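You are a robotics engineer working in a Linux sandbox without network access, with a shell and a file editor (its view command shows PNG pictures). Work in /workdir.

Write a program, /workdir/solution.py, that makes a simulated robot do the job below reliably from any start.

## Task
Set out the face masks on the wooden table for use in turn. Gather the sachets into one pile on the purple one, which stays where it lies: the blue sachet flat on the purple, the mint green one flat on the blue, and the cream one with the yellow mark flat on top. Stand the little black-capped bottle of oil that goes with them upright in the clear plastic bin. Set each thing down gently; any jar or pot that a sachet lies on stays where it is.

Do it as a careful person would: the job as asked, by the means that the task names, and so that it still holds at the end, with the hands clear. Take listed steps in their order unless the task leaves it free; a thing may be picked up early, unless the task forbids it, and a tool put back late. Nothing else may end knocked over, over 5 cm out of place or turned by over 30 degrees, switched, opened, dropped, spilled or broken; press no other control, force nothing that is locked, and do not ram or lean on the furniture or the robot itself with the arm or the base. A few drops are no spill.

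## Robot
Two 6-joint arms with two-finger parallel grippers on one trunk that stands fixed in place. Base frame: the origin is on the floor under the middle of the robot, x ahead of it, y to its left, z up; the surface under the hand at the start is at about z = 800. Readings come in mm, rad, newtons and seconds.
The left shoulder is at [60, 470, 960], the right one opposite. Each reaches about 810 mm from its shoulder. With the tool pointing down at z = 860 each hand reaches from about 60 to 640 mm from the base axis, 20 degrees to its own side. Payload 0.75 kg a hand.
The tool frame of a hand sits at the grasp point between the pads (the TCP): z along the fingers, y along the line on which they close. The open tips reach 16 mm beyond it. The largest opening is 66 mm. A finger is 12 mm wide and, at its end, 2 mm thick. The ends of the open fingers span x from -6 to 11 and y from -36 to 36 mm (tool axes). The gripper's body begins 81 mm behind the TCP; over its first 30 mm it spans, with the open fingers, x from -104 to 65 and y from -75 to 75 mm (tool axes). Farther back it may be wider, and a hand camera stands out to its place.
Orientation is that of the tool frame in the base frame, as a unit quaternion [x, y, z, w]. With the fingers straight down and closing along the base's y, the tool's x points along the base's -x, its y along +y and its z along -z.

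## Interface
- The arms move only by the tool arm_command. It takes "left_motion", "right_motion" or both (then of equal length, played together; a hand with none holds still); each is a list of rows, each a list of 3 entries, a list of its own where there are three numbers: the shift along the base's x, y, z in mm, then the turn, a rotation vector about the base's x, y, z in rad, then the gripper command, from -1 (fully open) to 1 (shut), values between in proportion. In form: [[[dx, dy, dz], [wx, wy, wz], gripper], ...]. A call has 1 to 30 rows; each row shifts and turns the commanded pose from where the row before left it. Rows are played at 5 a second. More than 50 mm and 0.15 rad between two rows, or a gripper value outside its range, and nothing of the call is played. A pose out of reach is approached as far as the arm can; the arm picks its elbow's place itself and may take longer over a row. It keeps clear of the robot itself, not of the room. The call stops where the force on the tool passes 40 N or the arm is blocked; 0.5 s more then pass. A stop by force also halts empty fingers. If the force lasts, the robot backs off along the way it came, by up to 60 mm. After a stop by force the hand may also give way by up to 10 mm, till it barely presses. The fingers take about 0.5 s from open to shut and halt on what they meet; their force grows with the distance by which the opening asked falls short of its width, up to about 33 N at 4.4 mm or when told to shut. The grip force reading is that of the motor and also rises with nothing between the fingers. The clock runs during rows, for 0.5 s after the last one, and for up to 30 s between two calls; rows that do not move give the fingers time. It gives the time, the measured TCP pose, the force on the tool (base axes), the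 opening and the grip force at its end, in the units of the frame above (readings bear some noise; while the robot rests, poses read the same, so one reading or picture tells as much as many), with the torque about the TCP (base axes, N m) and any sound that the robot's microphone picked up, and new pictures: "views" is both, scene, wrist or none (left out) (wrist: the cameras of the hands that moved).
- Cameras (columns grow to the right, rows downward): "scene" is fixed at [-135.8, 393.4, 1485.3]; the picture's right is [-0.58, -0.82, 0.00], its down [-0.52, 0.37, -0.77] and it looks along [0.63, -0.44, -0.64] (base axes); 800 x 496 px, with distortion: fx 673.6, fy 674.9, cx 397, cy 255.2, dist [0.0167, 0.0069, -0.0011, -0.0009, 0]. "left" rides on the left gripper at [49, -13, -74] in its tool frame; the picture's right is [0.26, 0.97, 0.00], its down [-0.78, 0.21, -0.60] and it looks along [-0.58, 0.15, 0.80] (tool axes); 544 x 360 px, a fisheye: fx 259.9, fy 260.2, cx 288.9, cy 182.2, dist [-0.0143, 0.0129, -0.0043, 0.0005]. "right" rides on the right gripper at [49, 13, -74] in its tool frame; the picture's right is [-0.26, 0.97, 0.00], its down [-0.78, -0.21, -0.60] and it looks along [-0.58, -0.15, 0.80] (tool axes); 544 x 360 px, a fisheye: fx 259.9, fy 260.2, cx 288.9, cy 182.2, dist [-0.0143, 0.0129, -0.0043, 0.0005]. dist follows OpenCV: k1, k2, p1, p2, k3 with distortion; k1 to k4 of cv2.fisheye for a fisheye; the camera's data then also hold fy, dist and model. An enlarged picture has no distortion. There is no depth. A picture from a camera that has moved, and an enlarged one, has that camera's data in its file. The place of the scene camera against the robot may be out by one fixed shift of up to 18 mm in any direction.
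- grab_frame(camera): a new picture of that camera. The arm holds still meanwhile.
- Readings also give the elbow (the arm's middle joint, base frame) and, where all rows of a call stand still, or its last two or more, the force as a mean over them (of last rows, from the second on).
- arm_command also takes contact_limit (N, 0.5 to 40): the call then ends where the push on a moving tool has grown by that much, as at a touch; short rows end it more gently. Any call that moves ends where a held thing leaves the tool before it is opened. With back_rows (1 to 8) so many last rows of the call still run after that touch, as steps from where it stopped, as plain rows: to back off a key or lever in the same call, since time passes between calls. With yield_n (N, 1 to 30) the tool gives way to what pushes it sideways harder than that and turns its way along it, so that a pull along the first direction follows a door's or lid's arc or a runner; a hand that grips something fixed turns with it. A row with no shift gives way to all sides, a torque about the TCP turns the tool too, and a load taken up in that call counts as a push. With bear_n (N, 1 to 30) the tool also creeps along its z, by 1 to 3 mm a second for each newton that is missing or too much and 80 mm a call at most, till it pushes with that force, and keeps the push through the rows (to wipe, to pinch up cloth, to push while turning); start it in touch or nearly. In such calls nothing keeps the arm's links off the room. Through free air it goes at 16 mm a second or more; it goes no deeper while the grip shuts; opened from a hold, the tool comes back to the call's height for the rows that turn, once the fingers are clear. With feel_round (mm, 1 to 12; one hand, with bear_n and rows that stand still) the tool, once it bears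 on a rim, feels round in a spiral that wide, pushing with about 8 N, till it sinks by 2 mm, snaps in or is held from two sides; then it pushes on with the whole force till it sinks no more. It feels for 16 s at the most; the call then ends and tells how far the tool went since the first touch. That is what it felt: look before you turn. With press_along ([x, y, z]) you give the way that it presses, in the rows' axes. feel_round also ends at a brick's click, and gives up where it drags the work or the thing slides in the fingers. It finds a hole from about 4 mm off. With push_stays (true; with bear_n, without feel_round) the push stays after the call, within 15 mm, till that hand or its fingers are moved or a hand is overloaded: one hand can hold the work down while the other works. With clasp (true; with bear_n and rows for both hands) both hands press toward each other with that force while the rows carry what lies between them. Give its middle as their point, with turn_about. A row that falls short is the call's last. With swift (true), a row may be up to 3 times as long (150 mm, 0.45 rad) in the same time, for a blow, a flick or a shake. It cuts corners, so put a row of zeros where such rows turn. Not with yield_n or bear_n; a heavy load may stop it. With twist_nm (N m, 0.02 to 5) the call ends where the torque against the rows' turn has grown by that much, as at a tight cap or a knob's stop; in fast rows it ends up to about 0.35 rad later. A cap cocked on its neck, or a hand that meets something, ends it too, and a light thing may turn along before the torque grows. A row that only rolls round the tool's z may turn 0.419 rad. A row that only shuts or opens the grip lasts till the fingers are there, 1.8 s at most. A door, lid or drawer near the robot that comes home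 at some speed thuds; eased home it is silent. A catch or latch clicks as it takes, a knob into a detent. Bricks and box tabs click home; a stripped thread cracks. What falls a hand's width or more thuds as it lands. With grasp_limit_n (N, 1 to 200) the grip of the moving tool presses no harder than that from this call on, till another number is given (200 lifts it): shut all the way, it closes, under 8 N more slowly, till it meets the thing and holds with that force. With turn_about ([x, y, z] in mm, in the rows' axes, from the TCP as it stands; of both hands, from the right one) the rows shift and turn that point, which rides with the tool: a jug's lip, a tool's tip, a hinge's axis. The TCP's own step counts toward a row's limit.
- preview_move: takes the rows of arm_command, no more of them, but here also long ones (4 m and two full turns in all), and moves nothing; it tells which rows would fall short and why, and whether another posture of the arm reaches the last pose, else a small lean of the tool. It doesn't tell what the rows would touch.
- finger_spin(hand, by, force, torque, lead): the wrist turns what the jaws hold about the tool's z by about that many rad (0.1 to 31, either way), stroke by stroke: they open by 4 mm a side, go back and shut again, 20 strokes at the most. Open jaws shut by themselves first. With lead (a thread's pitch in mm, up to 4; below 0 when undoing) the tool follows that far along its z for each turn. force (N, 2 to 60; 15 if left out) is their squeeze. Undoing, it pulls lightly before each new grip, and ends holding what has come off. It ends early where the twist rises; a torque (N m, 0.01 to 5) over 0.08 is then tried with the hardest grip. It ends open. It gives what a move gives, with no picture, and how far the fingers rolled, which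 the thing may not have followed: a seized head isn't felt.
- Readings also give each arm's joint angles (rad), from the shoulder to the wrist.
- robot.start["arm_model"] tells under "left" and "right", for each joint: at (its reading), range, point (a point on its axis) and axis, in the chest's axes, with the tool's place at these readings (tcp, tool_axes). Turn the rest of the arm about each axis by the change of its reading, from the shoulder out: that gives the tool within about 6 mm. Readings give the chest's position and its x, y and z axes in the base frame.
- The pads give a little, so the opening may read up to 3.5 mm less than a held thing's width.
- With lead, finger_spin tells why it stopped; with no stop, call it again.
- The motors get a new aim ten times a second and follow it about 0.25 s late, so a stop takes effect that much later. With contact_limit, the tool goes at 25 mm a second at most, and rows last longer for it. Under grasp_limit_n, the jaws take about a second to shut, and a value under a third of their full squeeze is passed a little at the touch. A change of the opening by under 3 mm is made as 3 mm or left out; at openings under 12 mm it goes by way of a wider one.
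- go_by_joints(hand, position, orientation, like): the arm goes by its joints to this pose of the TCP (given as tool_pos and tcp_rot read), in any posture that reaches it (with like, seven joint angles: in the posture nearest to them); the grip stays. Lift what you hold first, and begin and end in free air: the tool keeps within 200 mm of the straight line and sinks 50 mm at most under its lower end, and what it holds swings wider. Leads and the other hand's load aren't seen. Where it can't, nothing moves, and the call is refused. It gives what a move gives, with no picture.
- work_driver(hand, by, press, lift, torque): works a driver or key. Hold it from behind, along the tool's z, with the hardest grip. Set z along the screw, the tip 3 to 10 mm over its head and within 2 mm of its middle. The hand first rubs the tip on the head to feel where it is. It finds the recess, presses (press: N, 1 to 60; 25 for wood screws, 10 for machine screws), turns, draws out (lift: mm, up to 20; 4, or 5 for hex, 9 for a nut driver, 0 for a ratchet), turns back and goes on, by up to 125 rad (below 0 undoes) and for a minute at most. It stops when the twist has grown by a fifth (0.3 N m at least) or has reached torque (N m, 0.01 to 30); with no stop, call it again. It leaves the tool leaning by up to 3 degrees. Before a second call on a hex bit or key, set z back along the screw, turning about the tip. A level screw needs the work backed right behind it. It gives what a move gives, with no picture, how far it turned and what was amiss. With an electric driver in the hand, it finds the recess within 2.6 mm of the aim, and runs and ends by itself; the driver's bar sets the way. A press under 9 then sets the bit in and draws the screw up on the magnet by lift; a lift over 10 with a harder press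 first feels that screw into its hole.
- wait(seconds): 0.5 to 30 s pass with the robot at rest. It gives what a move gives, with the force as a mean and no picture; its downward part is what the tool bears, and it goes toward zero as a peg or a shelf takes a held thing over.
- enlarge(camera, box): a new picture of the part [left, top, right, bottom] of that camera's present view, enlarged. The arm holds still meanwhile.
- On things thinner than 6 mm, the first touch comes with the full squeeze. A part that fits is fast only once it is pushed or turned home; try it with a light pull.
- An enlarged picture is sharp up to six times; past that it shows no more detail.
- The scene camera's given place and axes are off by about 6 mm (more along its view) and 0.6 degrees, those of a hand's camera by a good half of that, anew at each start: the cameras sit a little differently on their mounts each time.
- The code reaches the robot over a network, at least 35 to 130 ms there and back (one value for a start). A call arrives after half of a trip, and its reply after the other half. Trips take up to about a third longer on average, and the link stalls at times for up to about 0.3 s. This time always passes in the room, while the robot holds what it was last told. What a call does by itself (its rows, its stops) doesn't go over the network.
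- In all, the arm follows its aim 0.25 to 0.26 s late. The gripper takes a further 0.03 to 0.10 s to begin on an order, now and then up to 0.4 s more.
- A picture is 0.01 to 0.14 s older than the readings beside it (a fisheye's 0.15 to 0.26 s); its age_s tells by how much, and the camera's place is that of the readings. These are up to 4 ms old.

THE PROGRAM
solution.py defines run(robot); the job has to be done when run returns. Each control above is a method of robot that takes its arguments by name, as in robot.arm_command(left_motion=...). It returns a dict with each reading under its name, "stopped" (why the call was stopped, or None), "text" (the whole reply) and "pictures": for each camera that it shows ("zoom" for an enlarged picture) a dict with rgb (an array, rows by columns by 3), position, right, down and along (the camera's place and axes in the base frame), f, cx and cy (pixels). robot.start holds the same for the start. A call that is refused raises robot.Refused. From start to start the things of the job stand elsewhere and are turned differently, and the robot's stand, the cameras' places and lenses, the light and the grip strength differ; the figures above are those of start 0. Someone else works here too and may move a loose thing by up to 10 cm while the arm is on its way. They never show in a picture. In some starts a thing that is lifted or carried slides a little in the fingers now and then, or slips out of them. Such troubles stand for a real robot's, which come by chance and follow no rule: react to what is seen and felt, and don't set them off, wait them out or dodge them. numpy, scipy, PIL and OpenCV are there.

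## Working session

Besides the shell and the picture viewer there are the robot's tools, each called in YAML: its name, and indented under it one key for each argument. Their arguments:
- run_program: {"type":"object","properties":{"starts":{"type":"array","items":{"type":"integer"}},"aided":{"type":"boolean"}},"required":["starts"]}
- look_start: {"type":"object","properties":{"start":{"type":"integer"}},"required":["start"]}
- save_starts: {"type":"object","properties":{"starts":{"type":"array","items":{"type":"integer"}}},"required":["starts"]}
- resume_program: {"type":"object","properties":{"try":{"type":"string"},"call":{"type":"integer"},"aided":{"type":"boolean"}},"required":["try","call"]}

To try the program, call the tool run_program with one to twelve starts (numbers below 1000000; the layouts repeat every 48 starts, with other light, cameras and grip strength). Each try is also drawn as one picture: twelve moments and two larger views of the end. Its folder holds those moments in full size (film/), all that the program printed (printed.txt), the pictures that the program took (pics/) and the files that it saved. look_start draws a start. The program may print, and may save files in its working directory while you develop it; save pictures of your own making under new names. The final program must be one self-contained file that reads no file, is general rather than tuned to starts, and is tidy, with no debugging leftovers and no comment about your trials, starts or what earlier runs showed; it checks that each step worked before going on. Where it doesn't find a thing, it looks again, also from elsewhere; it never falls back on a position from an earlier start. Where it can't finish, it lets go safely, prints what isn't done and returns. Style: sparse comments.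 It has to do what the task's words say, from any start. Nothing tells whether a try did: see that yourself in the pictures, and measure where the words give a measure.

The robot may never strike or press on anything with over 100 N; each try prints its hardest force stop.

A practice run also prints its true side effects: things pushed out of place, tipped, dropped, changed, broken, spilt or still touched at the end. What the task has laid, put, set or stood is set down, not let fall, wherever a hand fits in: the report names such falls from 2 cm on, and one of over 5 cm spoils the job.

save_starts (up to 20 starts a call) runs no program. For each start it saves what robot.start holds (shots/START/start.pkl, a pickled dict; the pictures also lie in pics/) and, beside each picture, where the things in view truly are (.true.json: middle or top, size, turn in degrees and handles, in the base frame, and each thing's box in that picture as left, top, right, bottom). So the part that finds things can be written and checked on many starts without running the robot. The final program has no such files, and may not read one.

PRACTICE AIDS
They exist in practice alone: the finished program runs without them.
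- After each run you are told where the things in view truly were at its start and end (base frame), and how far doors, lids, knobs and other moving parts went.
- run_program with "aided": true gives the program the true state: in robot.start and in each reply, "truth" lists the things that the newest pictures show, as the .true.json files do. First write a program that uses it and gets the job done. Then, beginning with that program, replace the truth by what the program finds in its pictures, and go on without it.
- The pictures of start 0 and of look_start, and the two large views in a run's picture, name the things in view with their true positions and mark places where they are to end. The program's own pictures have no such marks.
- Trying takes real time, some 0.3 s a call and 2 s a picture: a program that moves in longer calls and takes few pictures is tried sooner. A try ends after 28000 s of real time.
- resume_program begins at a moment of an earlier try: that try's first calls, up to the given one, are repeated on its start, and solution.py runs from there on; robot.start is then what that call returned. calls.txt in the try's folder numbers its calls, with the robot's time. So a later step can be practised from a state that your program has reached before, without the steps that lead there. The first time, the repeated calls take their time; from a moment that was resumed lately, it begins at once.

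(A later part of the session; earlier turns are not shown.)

```bash
cd /workdir; cat src/c_vision.py src/c_world.py
```

```text
# ---------------------------------------------------------------- seeing

# Colours as log(R/G), log(B/G), counted from the table's wood.
HUES = {'purple': (.04, .50), 'blue': (-.222, .52), 'mint': (-.255, .32), 'cream': (-.12, .20)}
GREY = np.array([-.10, .32])


def project(camera, points):
    x, y, z = np.moveaxis((points - camera['position']) @ np.c_[camera['right'], camera['down'], camera['along']], -1, 0)
    radius = np.hypot(x, y) + 1e-9
    angle = np.arctan2(radius, z)
    scale = angle * np.polyval([*camera['dist'][3::-1], 1], angle ** 2) / radius
    return np.stack([camera['f'] * x * scale + camera['cx'], camera['fy'] * y * scale + camera['cy']], -1)


def sample(image, pixels):
    count = pixels.size // 2
    rows = np.zeros((count // 1000 + 1, 1000, 2), np.float32)
    rows.reshape(-1, 2)[:count] = np.clip(pixels.reshape(-1, 2), -9, 9999)
    values = cv2.remap(image, rows, None, cv2.INTER_LINEAR).reshape(-1, *image.shape[2:])
    return values[:count].reshape(pixels.shape[:-1] + image.shape[2:])


def blank(image, pixels, margin):
    hull = cv2.convexHull(np.clip(pixels, -3000, 3000).reshape(-1, 2).astype(np.int32))
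    cv2.fillConvexPoly(image, hull, 0)
    cv2.polylines(image, [hull], True, 0, 2 * margin)


def outline(half, corner, spacing):
    """Points on the straight sides of a rounded rectangle, and their outward normals."""
    points, normals = [], []
    for axis, sign in product((0, 1), (1, -1)):
        normal, along = sign * np.eye(3)[1 - axis], np.eye(3)[axis]
        for t in np.linspace(-1, 1, int(2 * (half[axis] - corner) / spacing) + 1):
            points.append(normal * half + along * t * (half[axis] - corner))
            normals.append(normal)
    return np.array(points), np.array(normals)


EDGE, EDGE_NORMAL = outline(SACHET, 11, 5.7)
SIDE = np.unique(EDGE_NORMAL, axis=0, return_inverse=True)[1].ravel()
FACE = np.stack(np.meshgrid(np.linspace(-72, 72, 13), np.linspace(-50, 50, 9), 0.), -1).reshape(-1, 3)


def by_side(values):
    return np.bincount(SIDE, values) / np.bincount(SIDE)


class Shot:
    """A picture from a hand, and where its camera truly was."""

    def __init__(self, camera, arm):
        self.camera, self.side, self.joints, self.members = camera, arm.side, arm.joints, {}
        self.read_tcp, self.read_axes = arm.read_pose()
        self.model_tcp, self.model_axes = forward(self.side, self.joints)
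        self.tcp, self.tilt, self.slack = self.read_tcp, np.eye(3), np.zeros(6)
        self.rgb = cv2.GaussianBlur(camera['rgb'].astype(np.float32), (0, 0), .7) + 1
        hue = np.log(self.rgb[..., ::2] / self.rgb[..., 1:2])
        smooth = cv2.blur(hue, (5, 5))
        wood = (smooth[..., 0] - smooth[..., 1] > .25) & (smooth[..., 0] < .22) & (self.rgb[..., 1] > 25)
        if wood.mean() < .005:
            raise Trouble('a picture shows no table')
        self.hue = hue - np.median(smooth[wood], 0)
        self.light = self.rgb[..., 1] / np.median(self.rgb[..., 1][wood])
        row, column = np.indices(wood.shape)
        self.clear = (np.hypot(column - camera['cx'], row - camera['cy']) < 1.05 * camera['f']).astype(np.float32)
        finger = FINGER * [1.1, 1, 1] + [0, arm.read('width') / 2, 0]
        for sign in (1, -1):
            blank(self.clear, project(camera, finger * [1, sign, 1] @ self.read_axes.T + self.read_tcp), 5)

    def calibrate(self, calibration):
        """Takes joint offsets, and the shift and turn of the camera on its mount."""
        tcp, axes = forward(self.side, self.joints + calibration[:6])
        self.tcp = self.read_tcp + tcp - self.model_tcp + axes @ calibration[6:9] + self.slack[:3]
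        self.tilt = turn(self.slack[3:]) @ axes @ turn(calibration[9:]) @ self.model_axes.T

    def member(self, name):
        """How well each pixel has that sachet's colour, which its print draws towards grey."""
        if name not in self.members:
            offset, fade = self.hue - HUES[name], GREY - HUES[name]
            share = np.clip(offset @ fade / (fade @ fade), -.5, .35)
            match = np.clip((.11 - norm(offset - share[..., None] * fade)) / .06, 0, 1)
            self.members[name] = (match * np.clip((self.light - .25) / .15, 0, 1)).astype(np.float32)
        return self.members[name]

    def printed(self, name):
        """Where the colour is that sachet's and bears print, as the floor doesn't."""
        member, light = self.member(name), np.log(self.light)
        inner = cv2.erode(cv2.blur(member, (5, 5)) * self.clear, np.ones((7, 7)))
        detail = np.abs(cv2.GaussianBlur(light, (0, 0), 1) - cv2.GaussianBlur(light, (0, 0), 3))
        density = cv2.GaussianBlur(detail * inner, (0, 0), 8) / (cv2.GaussianBlur(inner, (0, 0), 8) + .02)
        return member * np.clip(density / .006 - 1, 0, 1)

    def wood(self):
        return (norm(cv2.blur(self.hue, (3, 3))) < .12).astype(np.float32)

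    def black(self):
        """Dark grey, or so dark that the hue is only that of the light."""
        grey = np.clip((.7 - self.light) / .2, 0, 1) * np.clip((self.hue[..., 1] - .08) / .14, 0, 1)
        return np.maximum(grey, np.clip((.42 - self.light) / .1, 0, 1))

    def lines(self, sachets):
        """Thin dark or grey lines, which is all that shows of clear plastic."""
        kernel = cv2.getStructuringElement(cv2.MORPH_ELLIPSE, (7, 7))
        depth = sum(weight * np.minimum(cv2.morphologyEx(image, cv2.MORPH_BLACKHAT, kernel) / .08, 1)
                    for image, weight in ((np.log(self.light), 1), (-self.hue[..., 1], .7))) * (self.light > .25)
        depth -= cv2.GaussianBlur(depth, (0, 0), 5)
        for place in sachets.values():
            blank(depth, self.pixels(placed(place, EDGE + 4 * EDGE_NORMAL)), 4)
        return depth

    def pixels(self, points):
        return project(self.camera, (points - self.tcp) @ self.tilt + self.read_tcp)

    @property
    def eye(self):
        return self.tilt @ (self.camera['position'] - self.read_tcp) + self.tcp

    def covered(self, points, sachets, name=None):
        """Which points lie behind one of the other sachets."""
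        eye, hidden = self.eye, np.zeros(points.shape[:-1], bool)
        for other, place in sachets.items():
            if other != name:
                share = (place[2] - eye[2]) / (points[..., 2] - eye[2])
                local = (eye + share[..., None] * (points - eye) - place[:3]) @ about(2, place[3])
                hidden |= (share > 0) & (share < 1) & (np.abs(local[..., :2]) < SACHET[:2] + 3).all(-1)
        return hidden

    def shows(self, points, sachets, name=None):
        return (sample(self.clear, self.pixels(points)) > .99) & ~self.covered(points, sachets, name)

    def profiles(self, points, normals, offsets):
        """Pixels on short lines across an outline, with the outline's own pixels and normals in the picture."""
        at = self.pixels(points)
        along = self.pixels(points + np.cross(normals, UP)) - at
        along /= norm(along)[:, None] + 1e-9
        across = along[:, ::-1] * [1, -1]
        across *= np.sign(((self.pixels(points + normals) - at) * across).sum(1))[:, None]
        lines = at[:, None] + offsets[:, None] * across[:, None]
        return lines[:, :, None] + np.array([[-1], [0], [1]]) * along[:, None, None], at, across

    def sachet_edges(self, name, sachets, reach):
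        """Which points of the sachet's outline show within `reach` pixels of their place, their pixels and normals."""
        points, half = placed(sachets[name], EDGE), 6
        offsets = np.arange(-reach - half / 2, reach + half / 2 + .1, .5)
        lines, at, across = self.profiles(points, EDGE_NORMAL @ about(2, sachets[name][3]).T, offsets)
        total = np.pad(sample(self.member(name), lines).mean(2).cumsum(1), ((0, 0), (1, 0)))
        step = (2 * total[:, half:-half] - total[:, :-2 * half] - total[:, 2 * half:]) / half
        start = np.argmax(step - .15 * np.abs(offsets[half:1 - half]) / reach, 1)
        each = np.arange(len(points))
        window = lines[each[:, None], start[:, None] + np.arange(2 * half)]
        colour = sample(self.rgb, window).mean(2)
        inside, outside = colour[:, :2].mean(1), colour[:, -2:].mean(1)
        change = inside - outside
        share = ((colour - outside[:, None]) * change[:, None]).sum(-1) / (norm(change)[:, None] ** 2 + 1e-6)
        found = offsets[start] - .25 + np.clip(share, 0, 1).sum(1) / 2
        behind_robot = (outside[:, 1] < .45 * inside[:, 1]) & (outside[:, 2] > .85 * outside[:, 1])
        good = ((step[each, start] > .45) & (sample(self.clear, window).min((1, 2)) > .99)
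                & ~behind_robot & ~self.covered(points, sachets, name))
        return np.flatnonzero(good), (at + found[:, None] * across)[good], across[good]

    def beyond(self, name, sachets):
        """For each side of a sachet, how much of what lies just outside it shows, and how much has its colour."""
        points = placed(sachets[name], EDGE + 18 * EDGE_NORMAL)
        shown = self.shows(points, sachets, name)
        return by_side(shown), by_side(shown * sample(self.printed(name), self.pixels(points)))

    def bounds(self, name, sachets, fitting, whole):
        """Whether a sachet ends where it is thought to; from a part of it, its height can't be told from its turn."""
        fits, (shown, spill) = by_side(np.isin(np.arange(len(EDGE)), fitting)) > .25, self.beyond(name, sachets)
        return len(fitting) >= 45 and fits.sum() >= 3 and spill.max() < .52 and (not whole or (fits | (shown > .6)).all())

    def tint(self, name, sachets):
        """How much of a sachet's place has its colour; not a number where too little of it shows."""
        points = placed(sachets[name], FACE)
        colour = sample(self.member(name), self.pixels(points))[self.shows(points, sachets, name)]
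        return colour.mean() if len(colour) > len(FACE) / 4 else np.nan

    def align(self, sachets, span):
        """The slack that turns the camera, by up to `span`, to where the sachets' colours match best."""
        eye, angles = self.eye, np.linspace(-span, span, 2 * int(span / .012) + 1)
        swings = np.array([a * self.camera['right'] + b * self.camera['down'] for a, b in product(angles, angles)])
        turns, scores = turn(swings), -.03 * norm(swings) / span
        for name, place in sachets.items():
            for pattern, weight in ((FACE, 1), ((EDGE + 8 * EDGE_NORMAL)[::2], -.7)):
                points = placed(place, pattern)
                pixels = self.pixels((points[~self.covered(points, sachets, name)] - eye) @ turns + eye)
                votes = (sample(self.member(name), pixels) - .3) * sample(self.clear, pixels)
                scores += weight * votes.sum(1) / len(pattern)
        best = np.argmax(scores)
        return np.r_[turns[best] @ (self.tcp - eye) + eye - self.tcp, swings[best]]


# ---------------------------------------------------------------- the estimate of the scene

SLOTS = {'left': slice(0, 12), 'right': slice(12, 24),
         **{name: slice(24 + 4 * i, 28 + 4 * i) for i, name in enumerate(ORDER + ('bottle', 'bin'))}}
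ARM_DOUBT = [.02, .008, .01, .04, .03, .025] + [2.5] * 3 + [.005] * 3
SLACK_DOUBT = np.array([1.3] * 3 + [.004] * 3)


class World:
    """One Gaussian estimate of the arms' calibration and the things' places, bettered by each picture."""

    def __init__(self):
        self.mean, self.known = np.zeros(48), set()
        self.spread = np.diag(np.r_[ARM_DOUBT, ARM_DOUBT, np.ones(24)] ** 2)

    def __getitem__(self, name):
        return self.mean[SLOTS[name]].copy()

    def put(self, name, place, doubt):
        slot = SLOTS[name]
        self.spread[slot], self.spread[:, slot] = 0, 0
        self.mean[slot], self.spread[slot, slot] = place, np.diag(np.square(doubt))
        self.known.add(name)

    def put_beside(self, name, place):
        """Notes a thing so that it shares in later corrections to the purple sachet's place."""
        self.put(name, place, [1, 1, 1, .01])
        own, other = np.r_[SLOTS[name]][:2], np.r_[SLOTS['purple']][:2]
        self.spread[own] += self.spread[other]
        self.spread[:, own] += self.spread[:, other]

    def copy(self):
        twin = World()
        twin.mean, twin.spread, twin.known = self.mean.copy(), self.spread.copy(), set(self.known)
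        return twin

    def doubt(self, name):
        return np.sqrt(self.spread.diagonal()[SLOTS[name]])

    @property
    def sachets(self):
        return {name: self[name] for name in ORDER if name in self.known}

    def aim(self, shot):
        shot.slack = np.zeros(6)
        shot.calibrate(self[shot.side])
        span = np.clip(3 * self.doubt(shot.side)[3:6].max(), .025, .14)
        shot.slack = shot.align(self.sachets, span)
        shot.calibrate(self[shot.side])

    def update(self, shot, names, reaches=(16, 10, 5, 3)):
        """Fits the estimate to the outlines of the named things; tells for each which outline points fit."""
        if not names:
            return {}
        expected = np.r_[self.mean, np.zeros(6)]
        used = np.concatenate([np.r_[SLOTS[name]] for name in (shot.side, *names)] + [np.arange(48, 54)])
        firmness = np.diag(np.r_[np.zeros(48), SLACK_DOUBT ** -2])
        firmness[:48, :48] = np.linalg.inv(self.spread)

        def misses(trial):
            self.mean, shot.slack = trial[:48], trial[48:]
            shot.calibrate(self[shot.side])
            return [((shot.pixels(placed(self[name], EDGE[found])) - pixels) * normals).sum(1)
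                    for name, (found, pixels, normals) in edges.items()]

        values = np.r_[self.mean, shot.slack]
        for reach in reaches:
            edges = {name: shot.sachet_edges(name, self.sachets, reach) for name in names}
            for _ in range(3):
                miss = np.concatenate(misses(values))
                slope = np.zeros((54, len(miss)))
                slope[used] = [(np.concatenate(misses(values + step)) - miss) / 1e-5 for step in np.eye(54)[used] * 1e-5]
                weighted = slope / (1 + (5 * miss / reach) ** 2)
                curvature = firmness + weighted @ slope.T
                values = values - np.linalg.solve(curvature, weighted @ miss + firmness @ (values - expected))
            left_over = misses(values)
        self.spread = np.linalg.inv(curvature)[:48, :48]
        return {name: edges[name][0][np.abs(miss) < 1.2] for name, miss in zip(names, left_over)}
```

```bash
cd /workdir; cat src/c_x_search.py src/d_plan.py
```

```text
# ---------------------------------------------------------------- searching the table

CELL = 2.5
PLAN = np.stack(np.meshgrid(np.arange(120, 900, CELL), np.arange(-560, 680, CELL), 0., indexing='ij'), -1)[:, :, 0]


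def rim_distance(points, half, radius):
    """How far points lie outside a rounded rectangle."""
    corner = np.abs(points[..., :2]) - half[:2] + radius
    return norm(np.maximum(corner, 0)) + np.minimum(corner.max(-1), 0) - radius


def from_above(shot, evidence, height, sachets):
    """What a picture holds for each cell of a level plane; nothing where that is hidden."""
    points = PLAN + height * UP
    return sample(evidence * shot.clear, shot.pixels(points)) * ~shot.covered(points, sachets)


def around(place, reach):
    return norm(PLAN[..., :2] - place[:2]) < reach


def best_match(layers, yaws, allowed=True):
    """The score, x, y and yaw at which (map, template as a function of local points) pairs match best."""
    best, reach = (-np.inf,), np.arange(-52, 53) * CELL
    window = np.stack(np.meshgrid(reach, reach, 0., indexing='ij'), -1)[:, :, 0]
    for yaw in yaws:
        scores = sum(cv2.filter2D(values, -1, template(window @ about(2, yaw)).astype(np.float32),
                                  borderType=cv2.BORDER_CONSTANT) for values, template in layers)
        cell = np.unravel_index(np.argmax(np.where(allowed, scores, -np.inf)), scores.shape)
        best = max(best, (scores[cell], *PLAN[cell][:2], yaw))
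    return best


def band(half, radius, inner, outer, ahead=0.):
    """A template for the mean between two distances from a shape's rim."""
    def template(points):
        distance = rim_distance(points - [ahead, 0, 0], half, radius)
        within = (distance > inner) & (distance < outer)
        return within / within.sum()
    return template


def drawn(half, radius):
    def template(points):
        line = np.maximum(1 - np.abs(rim_distance(points, half, radius)) / 3, 0)
        return line / line.sum()
    return template


def search_sachet(shot, name, heights, others):
    """The best score and place for each height, best first."""
    found, inside, outside = [], shot.printed(name) - .3, .3 - shot.member(name)
    for height in heights:
        layers = [(from_above(shot, inside, height, others), band(SACHET, 8, -99, -1)),
                  (from_above(shot, outside, height, others), band(SACHET, 8, 3, 17))]
        score, x, y, yaw = best_match(layers, np.arange(0, 180, 12) * DEG)
        found.append((score, np.array([x, y, height, yaw])))
    return sorted(found, key=lambda item: -item[0])


def search_standing(shots, sachets, allowed=True):
    """Both ends of the bottle's black cap are matched, so that a slanted view doesn't shift it."""
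    values = np.mean([from_above(shot, shot.black() - .3, TABLE + BOTTLE_HEIGHT - depth, sachets)
                      for shot in shots for depth in (1, CAP_HEIGHT - 2)], 0)
    cap = np.full(2, CAP_RADIUS), CAP_RADIUS
    score, x, y, _ = best_match([(values, band(*cap, -99, -1)), (-values, band(*cap, 3, 14))], [0], allowed)
    return score, np.array([x, y, TABLE, 0])


def search_lying(shots, sachets, allowed):
    """The place of a bottle on its side is that of its foot, turned towards its cap."""
    layers, height = [], TABLE + BOTTLE_RADIUS
    for evidence, half, ahead in ((Shot.black, [CAP_HEIGHT / 2, CAP_RADIUS], BOTTLE_HEIGHT - CAP_HEIGHT / 2),
                                  (lambda shot: 1 - shot.wood(), [24, BOTTLE_RADIUS], 26)):
        values = np.mean([from_above(shot, evidence(shot) - .3, height, sachets) for shot in shots], 0) / 2
        layers += [(values, band(np.array(half), 3, -99, -1, ahead)), (-values, band(np.array(half), 3, 3, 12, ahead))]
    score, x, y, yaw = best_match(layers, np.arange(0, 360, 8) * DEG, allowed)
    return score, np.array([x, y, height, yaw])


def search_bin(shots, sachets, allowed=True):
    lines = [(shot, shot.lines(sachets)) for shot in shots]
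    layers = [(np.mean([from_above(*pair, TABLE + height, sachets) for pair in lines], 0), drawn(half, 16))
              for height, half in ((2 * BIN[2] - 3, BIN - 1), (BIN_FLOOR, BIN - 10))]
    rough = best_match(layers, np.arange(0, 180, 3) * DEG, allowed)[3]
    score, x, y, yaw = best_match(layers, rough + np.arange(-2, 3) * DEG, allowed)
    return score, np.array([x, y, TABLE + BIN[2], yaw])


def bare_table(shots, sachets):
    """Spots round which the pictures show the table's wood."""
    wood = np.max([from_above(shot, shot.wood(), TABLE, sachets) for shot in shots], 0)
    return PLAN[::6, ::6][cv2.blur(wood, (31, 31))[::6, ::6] > .97] + TABLE * UP


# ---------------------------------------------------------------- planning

Solid = namedtuple('Solid', 'place half radius hollow', defaults=(False,))
PLATFORM = Solid(np.array([-120., 0., 783., 0.]), np.array([300., 620., 50.]), 0.)


def box_skin(*spans, pitch=13.):
    axes = [np.linspace(a, b, int(abs(b - a) / pitch) + 2) for a, b in spans]
    grid = np.stack(np.meshgrid(*axes, indexing='ij'), -1)
    inner = np.zeros(grid.shape[:3], bool)
    inner[1:-1, 1:-1, 1:-1] = True
    return grid[~inner]


def body_skin(side):
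    wrist = [[42 * np.cos(a), 42 * np.sin(a), z] for a in np.arange(16) * np.pi / 8 for z in range(-240, -140, 16)]
    return np.concatenate([box_skin((-23, 19), (-75, 75), (-99, -74)),
                           box_skin((-113, -42), (-22, 22), (-137, -90)),
                           box_skin((-42, 10), (-26, 26), (-137, -99)),
                           box_skin((19, 63), -OUTWARD[side] * np.array([4, 29]), (-98, -74)), wrist])


def finger_skin():
    tip = np.array([[x, y, TIP] for x in (-6, 0, 6) for y in (0, 2)])
    root = np.array([[x, y, -48] for x in (-28, 0, 26) for y in (6, 26)])
    return np.concatenate([*np.linspace(tip, root, 7), root - 13 * UP, root - 26 * UP])


BODY = {side: body_skin(side) for side in SHOULDER}
FINGER = finger_skin()


def cylinder(centre, radius, height):
    return Solid(np.array([centre[0], centre[1], TABLE + height / 2, 0.]), np.array([radius, radius, height / 2]), radius)


def stand_under(place):
    return cylinder(place, STAND_RADIUS, place[2] - SACHET[2] - TABLE)


def slab(place):
    """A sachet, thickened downwards so that nothing planned slips through it."""
    return Solid(place - [0, 0, 10, 0], SACHET + 10 * UP, 8.)


def clearance(points, solids):
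    points = points.reshape(-1, 3)
    points = points[points[:, 2] < TABLE + 150]
    least = 50.
    for solid in solids:
        local = np.abs((points - solid.place[:3]) @ about(2, solid.place[3]))
        local = local[(local < solid.half + least).all(1)]
        if len(local):
            sideways = rim_distance(local, solid.half, solid.radius)
            if solid.hollow:
                sideways = np.abs(sideways + 3) - 3
            gaps = np.stack([sideways, local[:, 2] - solid.half[2]], 1)
            least = min(least, (norm(np.maximum(gaps, 0)) + np.minimum(gaps.max(1), 0)).min())
    return least


def squeeze(margin, least, ample, give=0.):
    """The cost of a margin: nothing when ample, 10 at the least, then steeply more for as far as things give."""
    return np.inf if margin < least - give else 10 * (max(ample - margin, 0) / (ample - least)) ** 2 + max(least - margin, 0)


def room_cost(side, joints, openings, solids, ample=22):
    elbow, wrist, axes = links(side, joints)
    tcp = wrist + HAND * axes[..., 2]
    finger = FINGER + np.multiply.outer(openings / 2, [0, 1, 0])[:, None]
    fingers = np.concatenate([finger, finger * [1, -1, 1]], 1) @ np.swapaxes(axes, 1, 2) + tcp[:, None]
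    body = BODY[side] @ np.swapaxes(axes, 1, 2) + tcp[:, None]
    forearm = np.linspace(wrist, elbow, 8) - 40 * UP
    cost = squeeze(body[..., 2].min() - TABLE, 6, 16)
    if np.isfinite(cost):
        cost += max(squeeze(clearance(part, solids), 4, ample, give) for part, give in ((body, 0), (forearm, 0), (fingers, 7)))
    return cost


def way_cost(hold, way, solids):
    way = refine(way, 20, .15)
    joints, span = inverse(hold.side, *poses(hold, way))
    if len(way) > 1 and np.abs(np.diff(joints, axis=0)).max() > 1.1:
        return np.inf
    cost = (squeeze(600 - span.max(), 0, 25) + squeeze(joints[:, 4].min(), .2, .45)
            + squeeze(min((joints - LOW).min(), (HIGH - joints).min()), .08, .25))
    return cost + room_cost(hold.side, joints, way[:, 5], solids) if np.isfinite(cost) else cost


def cheapest(options, count=1):
    """The best of (prior cost, function giving further cost and result), working out as few as possible."""
    found = []
    for prior, work_out in sorted(options, key=lambda option: option[0]):
        if len(found) >= count and prior >= found[count - 1][0]:
            break
        cost, result = work_out()
        if np.isfinite(cost):
            found = sorted(found + [(prior + cost, result)], key=lambda item: item[0])
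    return found[:count]


def bearing(side, point):
    return np.arctan2(point[1] - SHOULDER[side][1], point[0] - SHOULDER[side][0])


def within_reach(hold, point, span=575.):
    """The waypoint, drawn level towards the shoulder if the arm would be stretched there."""
    tcp, axes = poses(hold, point)
    wrist = tcp - HAND * axes[:, 2] - SHOULDER[hold.side]
    excess = norm(wrist[:2]) - np.sqrt(max(span ** 2 - wrist[2] ** 2, 0))
    return shifted(point, -max(excess, 0) * level(np.arctan2(wrist[1], wrist[0])))


def carry(hold, start, end, solids):
    """The cheaper way round from one raised waypoint to another: its cost and the whole turns added to the heading."""
    near = start[3] + wrap(end[3] - start[3])
    ways = []
    for heading in (near, near - 2 * np.pi * np.sign(near - start[3])):
        way = refine([start, np.r_[end[:3], heading, end[4:]]], 60, .4)
        way = np.array([start] + [within_reach(hold, point) for point in way[1:]])
        ways.append((way_cost(hold, way, solids) + .5 * abs(heading - start[3]), way))
    return min(ways, key=lambda item: item[0])


Grasp = namedtuple('Grasp', 'hold angle pitch hang draw')
Lay = namedtuple('Lay', 'turn pitch hang slide offset')
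SHEET = np.stack(np.meshgrid(np.linspace(-79, 79, 14), np.linspace(-57.5, 57.5, 11), 0.), -1).reshape(-1, 3)
BITE, SLIP = 33., 3.


def spans(angle):
    """On a line through a sachet's middle, how far the rim and the pinch lie behind, and the foremost point ahead."""
    shares = np.abs(level(angle)[:2]) + 1e-9
    rim = min(*SACHET[:2] / shares, 95)
    return rim, rim - BITE, (SACHET[:2] - 4) @ shares + 4


def draw_needed(angle, place, stand):
    """How far a sachet has to be drawn off its stand for a finger to fit under it by the whole bite."""
    draw = STAND_RADIUS + 2.5 - spans(angle)[1] - (stand - place)[:3] @ level(place[3] + angle)
    return draw if draw > 2 else 0.


def carry_height(grasp):
    return TABLE + 125 + sum(spans(grasp.angle)[1:])


def pinch_way(grasp, place, back):
    """Waypoints that put one finger under a sachet's rim, up to `back` from its middle, and raise the rim."""
    heading, rim = place[3] + grasp.angle, spans(grasp.angle)[0]
    ahead = level(heading)
    across = ahead * np.sin(grasp.pitch) + UP * np.cos(grasp.pitch)

    def lower_tip(forward, rise, opening):
        return waypoint(place[:3] + ahead * (forward - back) + UP * rise + across * opening / 2, heading, grasp.pitch, opening)

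    inside = lower_tip(0, -8 - (rim - back) * np.tan(grasp.pitch - 5 * DEG) - .15 * (rim - SACHET[1]), 46)
    return np.array([shifted(inside, -ahead * (rim - back + 12)), inside, lower_tip(-1.5, 2, 26), lower_tip(1, 16, 14)])


def grasp_way(grasp, place):
    """Waypoints from above to the first pinch (0 to 5), and on up till the sachet hangs."""
    heading, (_, back, front) = place[3] + grasp.angle, spans(grasp.angle)
    ahead, entry = level(heading), pinch_way(grasp, place, back + grasp.draw)
    pinch = place[:3] - ahead * (back + grasp.draw)
    tipped = waypoint(pinch + UP * .7 * (back + grasp.draw + STAND_RADIUS) + ahead * 14, heading, grasp.pitch + 16 * DEG, PINCH)
    hanging = waypoint(pinch + UP * (back + front + 36) + ahead * 20, heading, grasp.hang, PINCH)
    high = shifted(hanging, UP * max(carry_height(grasp) - hanging[2], 0))
    return np.array([within_reach(grasp.hold, shifted(entry[0], UP * 130 - ahead * 25)), shifted(entry[0], UP * 60 - ahead * 8),
                     *entry, tipped, within_reach(grasp.hold, hanging), within_reach(grasp.hold, high)])


def draw_way(grasp, place):
    """Waypoints that draw the pinched sachet back (0, 1), let it down (to 4) and take it more deeply."""
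    back, draw = spans(grasp.angle)[1], -grasp.draw * level(place[3] + grasp.angle)
    first, second = pinch_way(grasp, place, back + grasp.draw), pinch_way(grasp, place + np.r_[draw, 0], back)
    held = opened(first[3], PINCH)
    return np.array([held, shifted(held, 1.3 * draw - 6 * UP), shifted(first[2], 1.2 * draw), shifted(second[1], draw), *second[1:]])


def droop(pitch):
    return np.interp(pitch / DEG, (30, 40, 70, 85), (48, 55, 80, 90)) * DEG


def glide(grasp, lay, pile):
    """How far the first sachet, let go steeply by a long side, glides on over the smooth purple one."""
    return np.interp(lay.pitch / DEG, (47, 57), (4, 18)) * np.sin(grasp.angle) ** 4 * (pile[2] < TABLE + 2 * SACHET[2])


def lay_way(grasp, lay, pile):
    """Waypoints that land the hanging sachet's far edge on the pile and swing it down flat, and its slope at each."""
    heading, (_, back, front) = pile[3] + lay.turn, spans(grasp.angle)
    ahead, steepest = level(heading), droop(lay.hang)
    far, free = pile[:3] + lay.offset + ahead * (front - glide(grasp, lay, pile)) + UP * 7, back + front + SLIP

    def at(slope, short, length=free):
        pitch = np.interp(slope, (30 * DEG, steepest), (lay.pitch, lay.hang))
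        return waypoint(far - ahead * (short + length * np.cos(slope)) + UP * length * np.sin(slope), heading, pitch, PINCH)

    slopes = np.r_[np.linspace(steepest, 30 * DEG, 4), np.linspace(30 * DEG, np.arcsin(25 / free), 4)[1:]]
    shorts = lay.slide * np.array([1, 1, 1, 1, .3, 0, 0]) + np.array([1, 1, 1, 1, 2, 3, 4]) * lay.pitch * 1.5
    near = within_reach(grasp.hold, at(steepest, shorts[0], free + 55), 590)
    high = within_reach(grasp.hold, shifted(near, UP * (carry_height(grasp) - near[2])))
    return np.array([high, near, *map(at, slopes, shorts)]), np.r_[steepest, steepest, slopes]


def release_way(hold, last):
    ahead, pitch = level(last[3]), last[4]
    loose = opened(shifted(last, 12 * (ahead * np.sin(pitch) + UP * np.cos(pitch))), 24)
    drawn = shifted(loose, -ahead * (BITE + 4) - 12 * UP)
    return np.array([last, loose, drawn, shifted(drawn, UP * 70 - ahead * 15), within_reach(hold, shifted(drawn, UP * 150 - ahead * 20))])


def sheet_points(grasp, way, slopes):
    grid = SHEET @ about(2, grasp.angle) + [spans(grasp.angle)[1], 0, 0]
    rows = refine(np.c_[way[:, :4], slopes], 15, .15)
    return grid @ np.swapaxes(about(2, rows[:, 3]) @ about(1, rows[:, 4]), 1, 2) + rows[:, None, :3]


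def leeway(side, pile, solids):
    """Small shifts of a lay, away from what hems the pile in or towards the arm, and their costs."""
    angles = np.arange(16) * np.pi / 8
    ring = np.r_[pile[:2], TABLE + 50] + [42 * level(angle) for angle in angles]
    away = angles[np.argmax([clearance(ring + 20 * level(angle), solids) for angle in angles])]
    shifts = [(0, 0), (12, away), (20, away), (20, away - .8), (20, away + .8), (32, away), (-13, bearing(side, pile))]
    return [(length * level(angle), length ** 2 / 42) for length, angle in shifts]


def lay_options(grasp, pile, solids):
    def arc(lay):
        way, slopes = lay_way(grasp, lay, pile)
        cost = way_cost(grasp.hold, way[2:3], solids)
        if np.isfinite(cost):
            cost = squeeze(clearance(sheet_points(grasp, way, slopes), solids), 0, 18, 7)
        if np.isfinite(cost):
            cost += way_cost(grasp.hold, np.r_[way, release_way(grasp.hold, way[-1])[1:]], solids)
        return cost, lay

    def work_out(lay):
        found = []
        if np.isfinite(way_cost(grasp.hold, release_way(grasp.hold, lay_way(grasp, lay, pile)[0][-1])[:3], solids)):
            found = cheapest([(slide / 4.5 + 1.5 * (hang < 60 * DEG), partial(arc, lay._replace(hang=hang, slide=slide)))
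                              for hang, slide in product({68 * DEG, lay.pitch + DEG}, (0, 20, 45))])
        return found[0] if found else (np.inf, None)

    options, side = [], grasp.hold.side
    for aside, (pitch, strain), (offset, shift_cost) in product(
            range(-100, 101, 10), ((38, 0), (47, .5), (57, 2), (67, 7)), leeway(side, pile, solids)):
        lay = Lay(bearing(side, pile) + aside * DEG - pile[3], pitch * DEG, pitch * DEG, 0, offset)
        askew = abs(wrap(lay.turn - grasp.angle, np.pi)) / DEG
        options.append((.12 * min(askew, 50) + strain + shift_cost, partial(work_out, lay)))
    return options


def plan_lay(grasp, pile, solids):
    found = cheapest(lay_options(grasp, pile, solids))
    if not found:
        raise Trouble('there is no way to lay the sachet on the pile')
    return found[0][1]


def plan_sachet(place, stand, pile, around_place, around_pile, failed):
    def grasps(hold, angle):
        def work_out(grasp):
            way = np.r_[grasp_way(grasp, place)[:6], draw_way(grasp, place), grasp_way(grasp, place)[6:]]
            return way_cost(hold, way, around_place) + squeeze(BITE - grasp.draw, 11, 17), grasp

        return [(abs(pitch - 20) / 4 + (70 - hang) / 12,
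                 partial(work_out, Grasp(hold, turned, pitch * DEG, hang * DEG, draw_needed(turned, place, stand))))
                for turned, pitch, hang in product((angle, angle + np.pi), (16, 20, 24, 29, 34), (70, 55, 42))]

    def work_out(hold, angle):
        best = np.inf, None
        takes = cheapest(grasps(hold, angle), 4)
        lays = cheapest(lay_options(takes[0][1], pile, around_pile), 4) if takes else []
        for (take_cost, grasp), (lay_cost, lay) in product(takes, lays):
            if take_cost + lay_cost < best[0]:
                cost = carry(hold, grasp_way(grasp, place)[-1], lay_way(grasp, lay, pile)[0][0], around_pile)[0]
                best = min(best, (take_cost + lay_cost + cost, (grasp, lay)), key=lambda item: item[0])
        return best

    angles = {90: 0, 78: 2, 102: 2, 66: 4, 114: 4, 0: 4, 14: 6, 166: 6, 36: 7, 144: 7}
    options = []
    for side, camera, (angle, prior) in product(SHOULDER, (1, -1), angles.items()):
        hold, angle = Hold(side, -camera * OUTWARD[side] * np.pi / 2), angle * DEG
        repeats = sum(old.hold == hold and abs(wrap(old.angle - angle, np.pi)) < 5 * DEG for old in failed)
        options.append((prior + (camera < 0) + 6 * repeats, partial(work_out, hold, angle)))
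    found = cheapest(options)
    if not found:
        raise Trouble('there is no way to take the sachet to the pile')
    return found[0][1]


Reach = namedtuple('Reach', 'hold heading pitch offset')
ON_THE_SPOT = np.zeros((1, 3))
IN_THE_BIN = np.array([[x, y, 0.] for x in (0, -25, 25, -50, 50) for y in (0, -25, 25)])


def lying(bottle):
    return bottle[2] > TABLE + BOTTLE_RADIUS / 2


def bottle_way(reach, place, slanted=False):
    """Waypoints down, or along the fingers, to where they are round a bottle at an offset from a place."""
    height = 28 + 12 * np.cos(reach.pitch)
    heading, pitch, offset = reach.heading, reach.pitch, reach.offset + height * UP
    if lying(place):
        heading, pitch, offset = place[3], pitch + 90 * DEG, np.array([height, 0, 5])
    along = level(heading) * np.cos(pitch) - UP * np.sin(pitch)
    grip = waypoint(placed(place, offset) + TIP * along, heading, pitch, 58)
    near, far = (-85 * along, 30 * UP - 140 * along) if slanted else (90 * UP, 160 * UP)
    return np.array([within_reach(reach.hold, shifted(grip, far)), shifted(grip, near), grip])


def reach_options(hold, pitch, place, offsets, solids, slanted):
    def work_out(reach):
        return way_cost(hold, np.r_[bottle_way(reach, place, slanted), bottle_way(reach, place)[1::-1]], solids), reach

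    ahead = bearing(hold.side, place)
    return [(abs(aside) / 25 + norm(offset) / 8, partial(work_out, Reach(hold, ahead + aside * DEG, pitch, offset)))
            for aside, offset in product([0] if lying(place) else range(-90, 91, 15), offsets)]


def plan_put(take, goal, offsets, solids):
    found = cheapest(reach_options(take.hold, take.pitch, goal, offsets, solids, False))
    if not found:
        raise Trouble('there is no way to set the bottle down')
    return found[0][1]


def plan_bottle(foot, goal, offsets, solids, failed=()):
    """The cost of taking the bottle to a goal, and how to reach for it."""
    def work_out(hold, pitch):
        takes = cheapest(reach_options(hold, pitch, foot, ON_THE_SPOT, solids, True))
        puts = cheapest(reach_options(hold, pitch, goal, offsets, solids, False)) if takes else []
        if not puts:
            return np.inf, None
        (take_cost, take), (put_cost, put) = takes[0], puts[0]
        cost = carry(hold, bottle_way(take, foot)[0], bottle_way(put, goal)[0], solids)[0]
        repeats = sum(old.hold == hold and old.pitch == pitch for old in failed)
        return take_cost + put_cost + cost + 6 * repeats, take

    pitches = (60, 50, 40, 32, 25) if lying(foot) else (85, 72, 60, 50, 40)
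    found = cheapest([((85 - pitch) / 8 + roll, partial(work_out, Hold(side, roll), pitch * DEG))
                      for side, roll, pitch in product(SHOULDER, (0, np.pi), pitches)])
    return found[0] if found else (np.inf, None)


def plan_relay(foot, goal, spots, solids, failed):
    """The cost, the first hand's reach and a free spot at which it can leave the bottle for the other hand."""
    def work_out(spot):
        cost, reach = plan_bottle(foot, spot, ON_THE_SPOT, solids, failed)
        if np.isfinite(cost):
            cost += plan_bottle(spot, goal, IN_THE_BIN, solids)[0]
        return cost, (reach, spot)

    room = np.array([clearance(spot + [[0, 0, 5], [0, 0, 45]], solids) for spot in spots])
    spots, room = spots[room > 38], room[room > 38]
    stretch = np.maximum(*(norm(spots - shoulder) for shoulder in SHOULDER.values()))
    ranked = spots[np.argsort(stretch - 4 * room)[:40:4]]
    found = cheapest([(5 * rank, partial(work_out, np.r_[spot, 0])) for rank, spot in enumerate(ranked)])
    return (found[0][0], *found[0][1]) if found else (np.inf, None, None)


def viewpoints(side, target, distance):
    """The cost, side and joint angles of postures in which a hand's camera has the target in clear view."""
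    hold, found = Hold(side, 0), []
    for pitch, aside, farther in product((88, 76, 64, 52), (0, 35, -35), (0, 50, 100)):
        point = waypoint(np.zeros(3), bearing(side, target) + aside * DEG, pitch * DEG, 66)
        axes = poses(hold, point)[1]
        sight = axes @ [-.22, 0, .975]
        point[:3] = target - sight * (distance + farther) - axes @ [49, -13 * OUTWARD[side], -74 - TIP]
        if point[2] > TABLE + 150:
            cost = way_cost(hold, point[None], ()) + (88 - pitch) / 6 + abs(aside) / 12 + farther / 20
            found.append((cost, side, inverse(side, *poses(hold, point))[0]))
    return [view for view in found if np.isfinite(view[0])]
```

```bash
cd /workdir; cat src/e_job.py
```

```text
# ---------------------------------------------------------------- the job

OVERVIEW = ((400, 220), (570, 170), (420, -10), (380, -150), (510, -170))
WIDER = ((300, 80), (640, 20), (330, 340), (560, 350), (330, -280), (720, 200), (450, 480), (470, -320))
TRIES, KEPT_SHOTS = 4, 12
RAISED = TABLE + 30


class Job:
    def __init__(self, robot):
        self.world, self.shots, self.hints = World(), deque(maxlen=KEPT_SHOTS), {}
        self.stands, self.piled = {}, ['purple']
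        self.arms = {side: Arm(robot, side) for side in SHOULDER}
        self.out, self.load, self.bin_checked, self.failed = set(SHOULDER), None, False, []
        self.failures = Trouble, robot.Refused

    def solids(self, without=None):
        world = self.world
        solids = [PLATFORM] + [stand for name, stand in self.stands.items() if name != without]
        for name, place in world.sachets.items():
            if name != without and (name not in self.piled or without == 'bottle'):
                solids += [slab(place), stand_under(place)]
        if 'bottle' in world.known and without != 'bottle':
            solids.append(cylinder(world['bottle'], BOTTLE_RADIUS, BOTTLE_HEIGHT))
        if 'bin' in world.known:
            solids.append(Solid(world['bin'], BIN, 16., without == 'bottle'))
        return solids

    def park(self, side):
        rest = waypoint([290, 540 * OUTWARD[side], 1090], 15 * DEG * OUTWARD[side], 80 * DEG, 66)
        self.arms[side].swing(inverse(side, *poses(Hold(side, 0), rest))[0], 66, self.solids())
        self.out.discard(side)

    def use(self, side):
        for other in self.out - {side}:
            self.park(other)
        self.out.add(side)
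        return self.arms[side]

    def begin(self, hold, point):
        """Brings an empty hand to the raised first point of a way."""
        arm = self.use(hold.side)
        arm.swing(arm.solve(hold, point[None])[0], point[5], self.solids())
        return arm

    def convey(self, point):
        """Brings the laden hand to a raised point."""
        hold = self.load.hold
        arm = self.arms[hold.side]
        arm.slack[:] = 0
        if not arm.anchored:
            arm.anchor()
        arm.go(hold, carry(hold, arm.point(hold), opened(point, arm.opening), self.solids())[1], 20)
        if self.bottle_lost():
            raise Trouble('the bottle has left the fingers')
        return arm

    def bottle_lost(self):
        return isinstance(self.load, Reach) and self.arms[self.load.hold.side].read('width') < 8

    # ---- looking

    def identify(self, shot, name):
        """Looks for a sachet all over a picture."""
        layer, slack = self.piled.index(name) if name in self.piled else 0, shot.slack
        heights = TABLE + SACHET[2] + np.array([2 * SACHET[2] * layer, *STAND_HEIGHTS * (name != 'purple')])
        for score, place in search_sachet(shot, name, heights, self.world.sachets):
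            low = name in self.piled and place[2] < RAISED
            doubt = [30, 30, .5 if low else 20, .4]
            if score < .25:
                return
            self.hints[name] = max(self.hints.get(name, (0,)), (score, *place[:3]))
            trial = self.world.copy()
            trial.put(name, place, doubt)
            fitting = trial.update(shot, list(trial.sachets))[name]
            sure = score > .45 and abs(trial[name][2] - place[2]) < 10 and shot.bounds(name, trial.sachets, fitting, not low)
            shot.slack = slack
            shot.calibrate(self.world[shot.side])
            if sure:
                self.world.put(name, trial[name], doubt)
                return

    def forget(self, name):
        self.hints[name] = (.3, *self.world[name][:3])
        self.world.known.discard(name)

    def look(self, arm, watch=None, seek=(), doubtful=False):
        """Takes a picture into the estimate, and tells how much of a watched sachet's outline fits, shifted or not."""
        shot = arm.shoot()
        shot.calibrate(self.world[arm.side])
        if isinstance(self.load, Grasp):
            point = arm.point(self.load.hold)
            blank(shot.clear, shot.pixels(sheet_points(self.load, point[None], droop(point[4:5]))), 12)
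        self.world.aim(shot)
        for name in seek:
            if name not in self.world.known:
                self.identify(shot, name)
        worlds = [self.world]
        if watch in self.world.known:
            worlds.append(self.world.copy())
            worlds[1].put(watch, self.world[watch], [15, 15, 3, .2])
        fits, first = [], shot.slack
        for world in worlds:
            shot.slack = first
            shot.calibrate(world[arm.side])
            fits.append((len(world.update(shot, list(world.sachets)).get(watch, ())), shot.slack))
        moved = fits[-1][0] > 1.15 * fits[0][0] + 6
        self.world, (count, shot.slack) = worlds[moved], fits[moved]
        shot.calibrate(self.world[arm.side])
        arm.offsets, arm.slack = self.world[arm.side][:6], shot.slack[:3].copy()
        self.shots.append(shot)
        if watch in self.world.known and not doubtful and shot.tint(watch, self.world.sachets) < .35:
            self.forget(watch)
        if watch not in self.world.known:
            return 0.
        return count / max(shot.shows(placed(self.world[watch], EDGE), self.world.sachets, watch).sum(), 40)

    def view(self, target, distance=340., choice=0, **options):
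        """Looks at a point with the handiest camera, or with the laden hand's from somewhere above."""
        if self.load:
            hold = self.load.hold
            here = self.arms[hold.side].point(hold)
            spot = target[:2] + (60 * level(2.4 * choice) - 40 * level(here[3]))[:2]
            return self.look(self.convey(within_reach(hold, np.r_[spot, here[2:]])), **options)
        views = [(cost + 3 * (side not in self.out), side, joints)
                 for side in SHOULDER for cost, side, joints in viewpoints(side, np.array(target, float), distance)]
        if not views:
            return 0.
        _, side, joints = sorted(views, key=lambda view: view[0])[choice % len(views)]
        arm = self.use(side)
        arm.swing(joints - arm.offsets, 66, self.solids())
        return self.look(arm, **options)

    def calibrated(self, shots):
        for shot in shots:
            shot.calibrate(self.world[shot.side])
        return shots

    def recent(self, count):
        return self.calibrated(list(self.shots)[-count:])

    def find_sachet(self, name):
        spots = iter(OVERVIEW + WIDER)
        for attempt in range(18):
            if name in self.world.known:
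                return self.world[name]
            hint = self.hints.pop(name, None)
            if hint and attempt % 4 < 3:
                self.view(hint[1:], 380, 3 * (attempt % 4) + attempt // 4, seek=[name])
            else:
                self.view([*next(spots, OVERVIEW[0]), TABLE + 30], 400, seek=[name])
        raise Trouble(f'the {name} sachet is not to be seen')

    def check_sachet(self, name):
        if name in self.world.known and self.view(self.world[name][:3], 300, watch=name) < .4:
            self.forget(name)
        return self.find_sachet(name)

    def spot_bottle(self, least):
        """Tells whether the newest picture has the bottle about where it is thought to be, and notes its place."""
        last = self.world['bottle']
        score, place = (search_lying if lying(last) else search_standing)(self.recent(1), self.world.sachets, around(last, 16))
        if score > least:
            self.world.put_beside('bottle', place)
        else:
            self.world.known.discard('bottle')
        return score > least

    def find_bottle(self):
        """Looks at the bottle's place; if it isn't there, round about from three sides and then at the new place."""
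        last = self.world['bottle']
        for attempt in range(4):
            if 'bottle' not in self.world.known:
                for step in range(3):
                    self.view([*(last[:3] + (60 + 35 * attempt) * level(2.1 * step + attempt))[:2], TABLE + 50], 320)
                finds = [search(self.recent(3), self.world.sachets, around(last, 150 + 80 * attempt))
                         for search in (search_standing, search_lying)]
                self.world.put_beside('bottle', max(finds, key=lambda find: find[0])[1])
            self.view([*self.world['bottle'][:2], TABLE + 70], 300, attempt)
            if self.spot_bottle(.58):
                return self.world['bottle']
        raise Trouble('the bottle is not to be seen')

    def find_bin(self):
        """Looks at the bin from three places at a time till it shows twice in the same place."""
        for attempt in range(4):
            for step, offset in enumerate(([0, 0, 0], [45, 45, 0], [0, -60, 0])):
                self.view(self.world['bin'][:3] + offset, 300, 2 * attempt + step)
            last, place = self.world['bin'], search_bin(self.recent(3), self.world.sachets, around(self.world['bin'], 140))[1]
            self.world.put_beside('bin', place)
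            if norm((place - last)[:2]) < 14 and abs(wrap(place[3] - last[3], np.pi)) < 8 * DEG:
                return
        raise Trouble('the bin is not to be made out')

    def survey(self):
        self.use('left')
        for spot in OVERVIEW:
            self.view([*spot, TABLE + 30], 400, seek=ORDER)
        overview = self.recent(len(OVERVIEW))
        for name in ORDER:
            with suppress(Trouble):
                self.find_sachet(name)
        self.calibrated(overview)
        self.world.put_beside('bottle', search_standing(overview, self.world.sachets)[1])
        self.world.put_beside('bin', search_bin(overview, self.world.sachets)[1])

    # ---- the sachets

    def pile(self):
        """Where the pile takes the next sachet: between the middles of its lowest and its uppermost one."""
        first, last = self.world[self.piled[0]], self.world[self.piled[-1]]
        return np.r_[(first[:2] + last[:2]) / 2, TABLE + SACHET[2] * (2 * len(self.piled) - 1), first[3]]

    def pick(self, name, grasp):
        def way():
            return grasp_way(grasp, self.world[name])

        arm, hold = self.begin(grasp.hold, way()[0]), grasp.hold
        for step, least in enumerate((.4, .25)):
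            if self.look(arm, watch=name) < least:
                self.forget(name)
                raise Trouble(f'the {name} sachet is not where it was')
            arm.go(hold, way()[step:step + 2], exact=step > 0)
        self.look(arm)
        place = self.world[name]
        take, draw = grasp_way(grasp, place), draw_way(grasp, place)
        self.stands.setdefault(name, stand_under(place))
        self.forget(name)
        arm.go(hold, take[2:4], 8, exact=True)
        arm.go(hold, take[3:6], 4)
        if grasp.draw:
            arm.pinch()
            arm.go(hold, draw[:2], 4)
            arm.go(hold, draw[1:5], 4, exact=True)
            arm.go(hold, draw[4:], 4)
        arm.pinch()
        self.load = grasp
        arm.go(hold, opened(take[5:], PINCH))
        self.look(arm)
        if self.shots[-1].tint(name, {name: place}) > .65:
            self.load = None
            raise Trouble(f'the {name} sachet has stayed on its stand')

    def withdraw(self, last):
        """Opens the fingers and draws them out from under the laid sachet."""
        hold, self.load = self.load.hold, None
        arm, away = self.arms[hold.side], release_way(hold, last)
        arm.go(hold, away[:2], 6)
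        arm.go(hold, away[1:3], 5)
        arm.go(hold, away[2:], 15)

    def lay(self, name, lay):
        def way():
            return lay_way(grasp, lay, self.pile())[0]

        def look():
            self.look(arm, watch=beneath, doubtful=beneath != 'purple')
            if beneath not in self.world.known:
                raise Trouble('the pile is not where it was')

        grasp, beneath = self.load, self.piled[-1]
        arm = self.convey(way()[0])
        look()
        arm.go(grasp.hold, way()[:2])
        look()
        down = way()[1:]
        arm.go(grasp.hold, down, 8, exact=True)
        self.world.put(name, self.pile() + [0, 0, 2 * SACHET[2], lay.turn - grasp.angle], [12, 12, 1, .15])
        self.piled.append(name)
        self.withdraw(down[-1])

    def fetch(self, name):
        place, solids = self.world[name], self.solids(name)
        stand = self.stands.get(name, stand_under(place))
        grasp, lay = plan_sachet(place, stand.place, self.pile(), solids, solids + [stand], self.failed)
        self.failed.append(grasp)
        self.pick(name, grasp)
        self.lay(name, lay)

    def stack(self, name):
        if name not in self.piled:
            self.find_sachet(self.piled[-1])
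            if self.load:
                self.lay(name, plan_lay(self.load, self.pile(), self.solids()))
            elif self.find_sachet(name)[2] > RAISED:
                self.fetch(name)
            else:
                self.piled.append(name)
        place = self.check_sachet(name)
        if place[2] > RAISED:
            self.piled.pop()
            raise Trouble(f'the {name} sachet is still on its stand')
        if not lies_within(place, self.world[self.piled[-2]], SACHET):
            raise Trouble(f'the {name} sachet lies off the pile')

    # ---- the bottle

    def bin_floor(self):
        return self.world['bin'] + [0, 0, BIN_FLOOR - BIN[2], 0]

    def take_bottle(self, reach):
        arm, hold = self.begin(reach.hold, bottle_way(reach, self.world['bottle'], True)[0]), reach.hold
        for step in range(2):
            self.look(arm)
            if not self.spot_bottle(.38):
                raise Trouble('the bottle is not where it was')
            arm.go(hold, bottle_way(reach, self.world['bottle'], True)[step:step + 2], 8, exact=True)
        arm.grip(2 * BOTTLE_RADIUS + 6)
        arm.grip(0)
        arm.pause()
        if not 2 * BOTTLE_RADIUS - 4.5 < arm.read('width') < 2 * BOTTLE_RADIUS + 3:
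            arm.grip(58, 6)
            self.world.known.discard('bottle')
            raise Trouble('the fingers are not well round the bottle')
        self.load = reach
        arm.go(hold, opened(bottle_way(reach, self.world['bottle'])[::-1], 0), 10)

    def put_bottle(self, goal, offsets):
        """Sets the bottle down by touch, as it may have slid in the fingers."""
        hold, reach = self.load.hold, plan_put(self.load, goal, offsets, self.solids('bottle'))
        way = opened(bottle_way(reach, goal), 0)
        arm = self.convey(way[0])
        self.look(arm)
        if offsets is IN_THE_BIN and not self.bin_checked:
            self.bin_checked = True
            if norm((search_bin(self.recent(1), self.world.sachets, around(goal, 140))[1] - goal)[:2]) > 16:
                self.find_bin()
                return self.put_bottle(self.bin_floor(), offsets)
        arm.go(hold, way[:2], 8)
        if arm.lower(hold, way[2]) > 58 or self.bottle_lost():
            raise Trouble('the bottle found no footing')
        self.world.put_beside('bottle', np.r_[placed(goal, reach.offset)[:2], TABLE, 0])
        self.load = None
        arm.release()

    def stand_bottle(self):
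        self.bin_checked = False
        self.find_bin()
        if self.load:
            self.put_bottle(self.bin_floor(), IN_THE_BIN)
        for leg in range(4):
            foot, goal, solids = self.find_bottle(), self.bin_floor(), self.solids('bottle')
            if not lying(foot) and lies_within(foot, goal, BIN - BOTTLE_RADIUS):
                return
            cost, reach = plan_bottle(foot, goal, IN_THE_BIN, solids, self.failed)
            ways = [(cost, reach, goal, IN_THE_BIN)]
            if cost > 22 + 12 * leg:
                spots = bare_table(self.recent(KEPT_SHOTS), self.world.sachets)
                ways.append((*plan_relay(foot, goal, spots, solids, self.failed), ON_THE_SPOT))
            _, reach, goal, offsets = min(ways, key=lambda way: way[0])
            if reach is None:
                raise Trouble('there is no way to take the bottle to the bin')
            self.failed.append(reach)
            self.take_bottle(reach)
            self.failed.pop()
            self.put_bottle(goal, offsets)
        raise Trouble('the bottle has not come to stand in the bin')

    # ---- setbacks

    def back_off(self):
        if self.bottle_lost():
            self.world.put_beside('bottle', np.r_[self.arms[self.load.hold.side].true_pose()[0][:2], TABLE, 0])
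            self.world.known.discard('bottle')
            self.load = None
        for side in self.out:
            arm = self.arms[side]
            tcp, axes = arm.true_pose()
            height = carry_height(self.load) if isinstance(self.load, Grasp) else TABLE + 190
            if tcp[2] < height - 20:
                with suppress(*self.failures):
                    if not self.load:
                        arm.grip(max(arm.opening, 14))
                        arm.shift(-70 * axes[:, 2], 6)
                    arm.shift((height + 15 - arm.true_pose()[0][2]) * UP, 10)

    def let_go(self):
        """Sets down what is held: a sachet where the pile last lay, the bottle where it stood, or else on the spot."""
        hold = self.load.hold
        arm = self.arms[hold.side]
        with suppress(*self.failures):
            if isinstance(self.load, Grasp):
                way = lay_way(self.load, plan_lay(self.load, self.pile(), self.solids()), self.pile())[0]
                self.convey(way[0]).go(hold, way, 8)
                self.withdraw(way[-1])
            else:
                self.put_bottle(self.world['bottle'], ON_THE_SPOT)
        if self.load:
            self.load = None
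            with suppress(*self.failures):
                here = arm.point(hold)
                arm.lower(hold, shifted(here, (TABLE + 15 - here[2]) * UP))
            with suppress(*self.failures):
                arm.release()

    def attempt(self, step, *arguments):
        """Tries a step a few times, and tells whether it was done."""
        self.failed = []
        for _ in range(TRIES):
            try:
                step(*arguments)
                return True
            except self.failures as trouble:
                print('Setback:', trouble)
                self.back_off()
        if self.load:
            self.let_go()
        return False

    def do(self):
        """Returns what is left undone."""
        undone, ready = [], self.attempt(self.survey)
        for name in ORDER[1:]:
            if undone or not (ready and self.attempt(self.stack, name)):
                undone.append(f'the {name} sachet is not on the pile')
        if not (ready and self.attempt(self.stand_bottle)):
            undone.append('the bottle does not stand in the bin')
        for side in list(self.out):
            self.attempt(self.park, side)
        return undone


def run(robot):
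    undone = Job(robot).do()
    print('Not done: ' + '; '.join(undone) if undone else 'Done: the sachets are piled and the bottle stands in the bin.')
```

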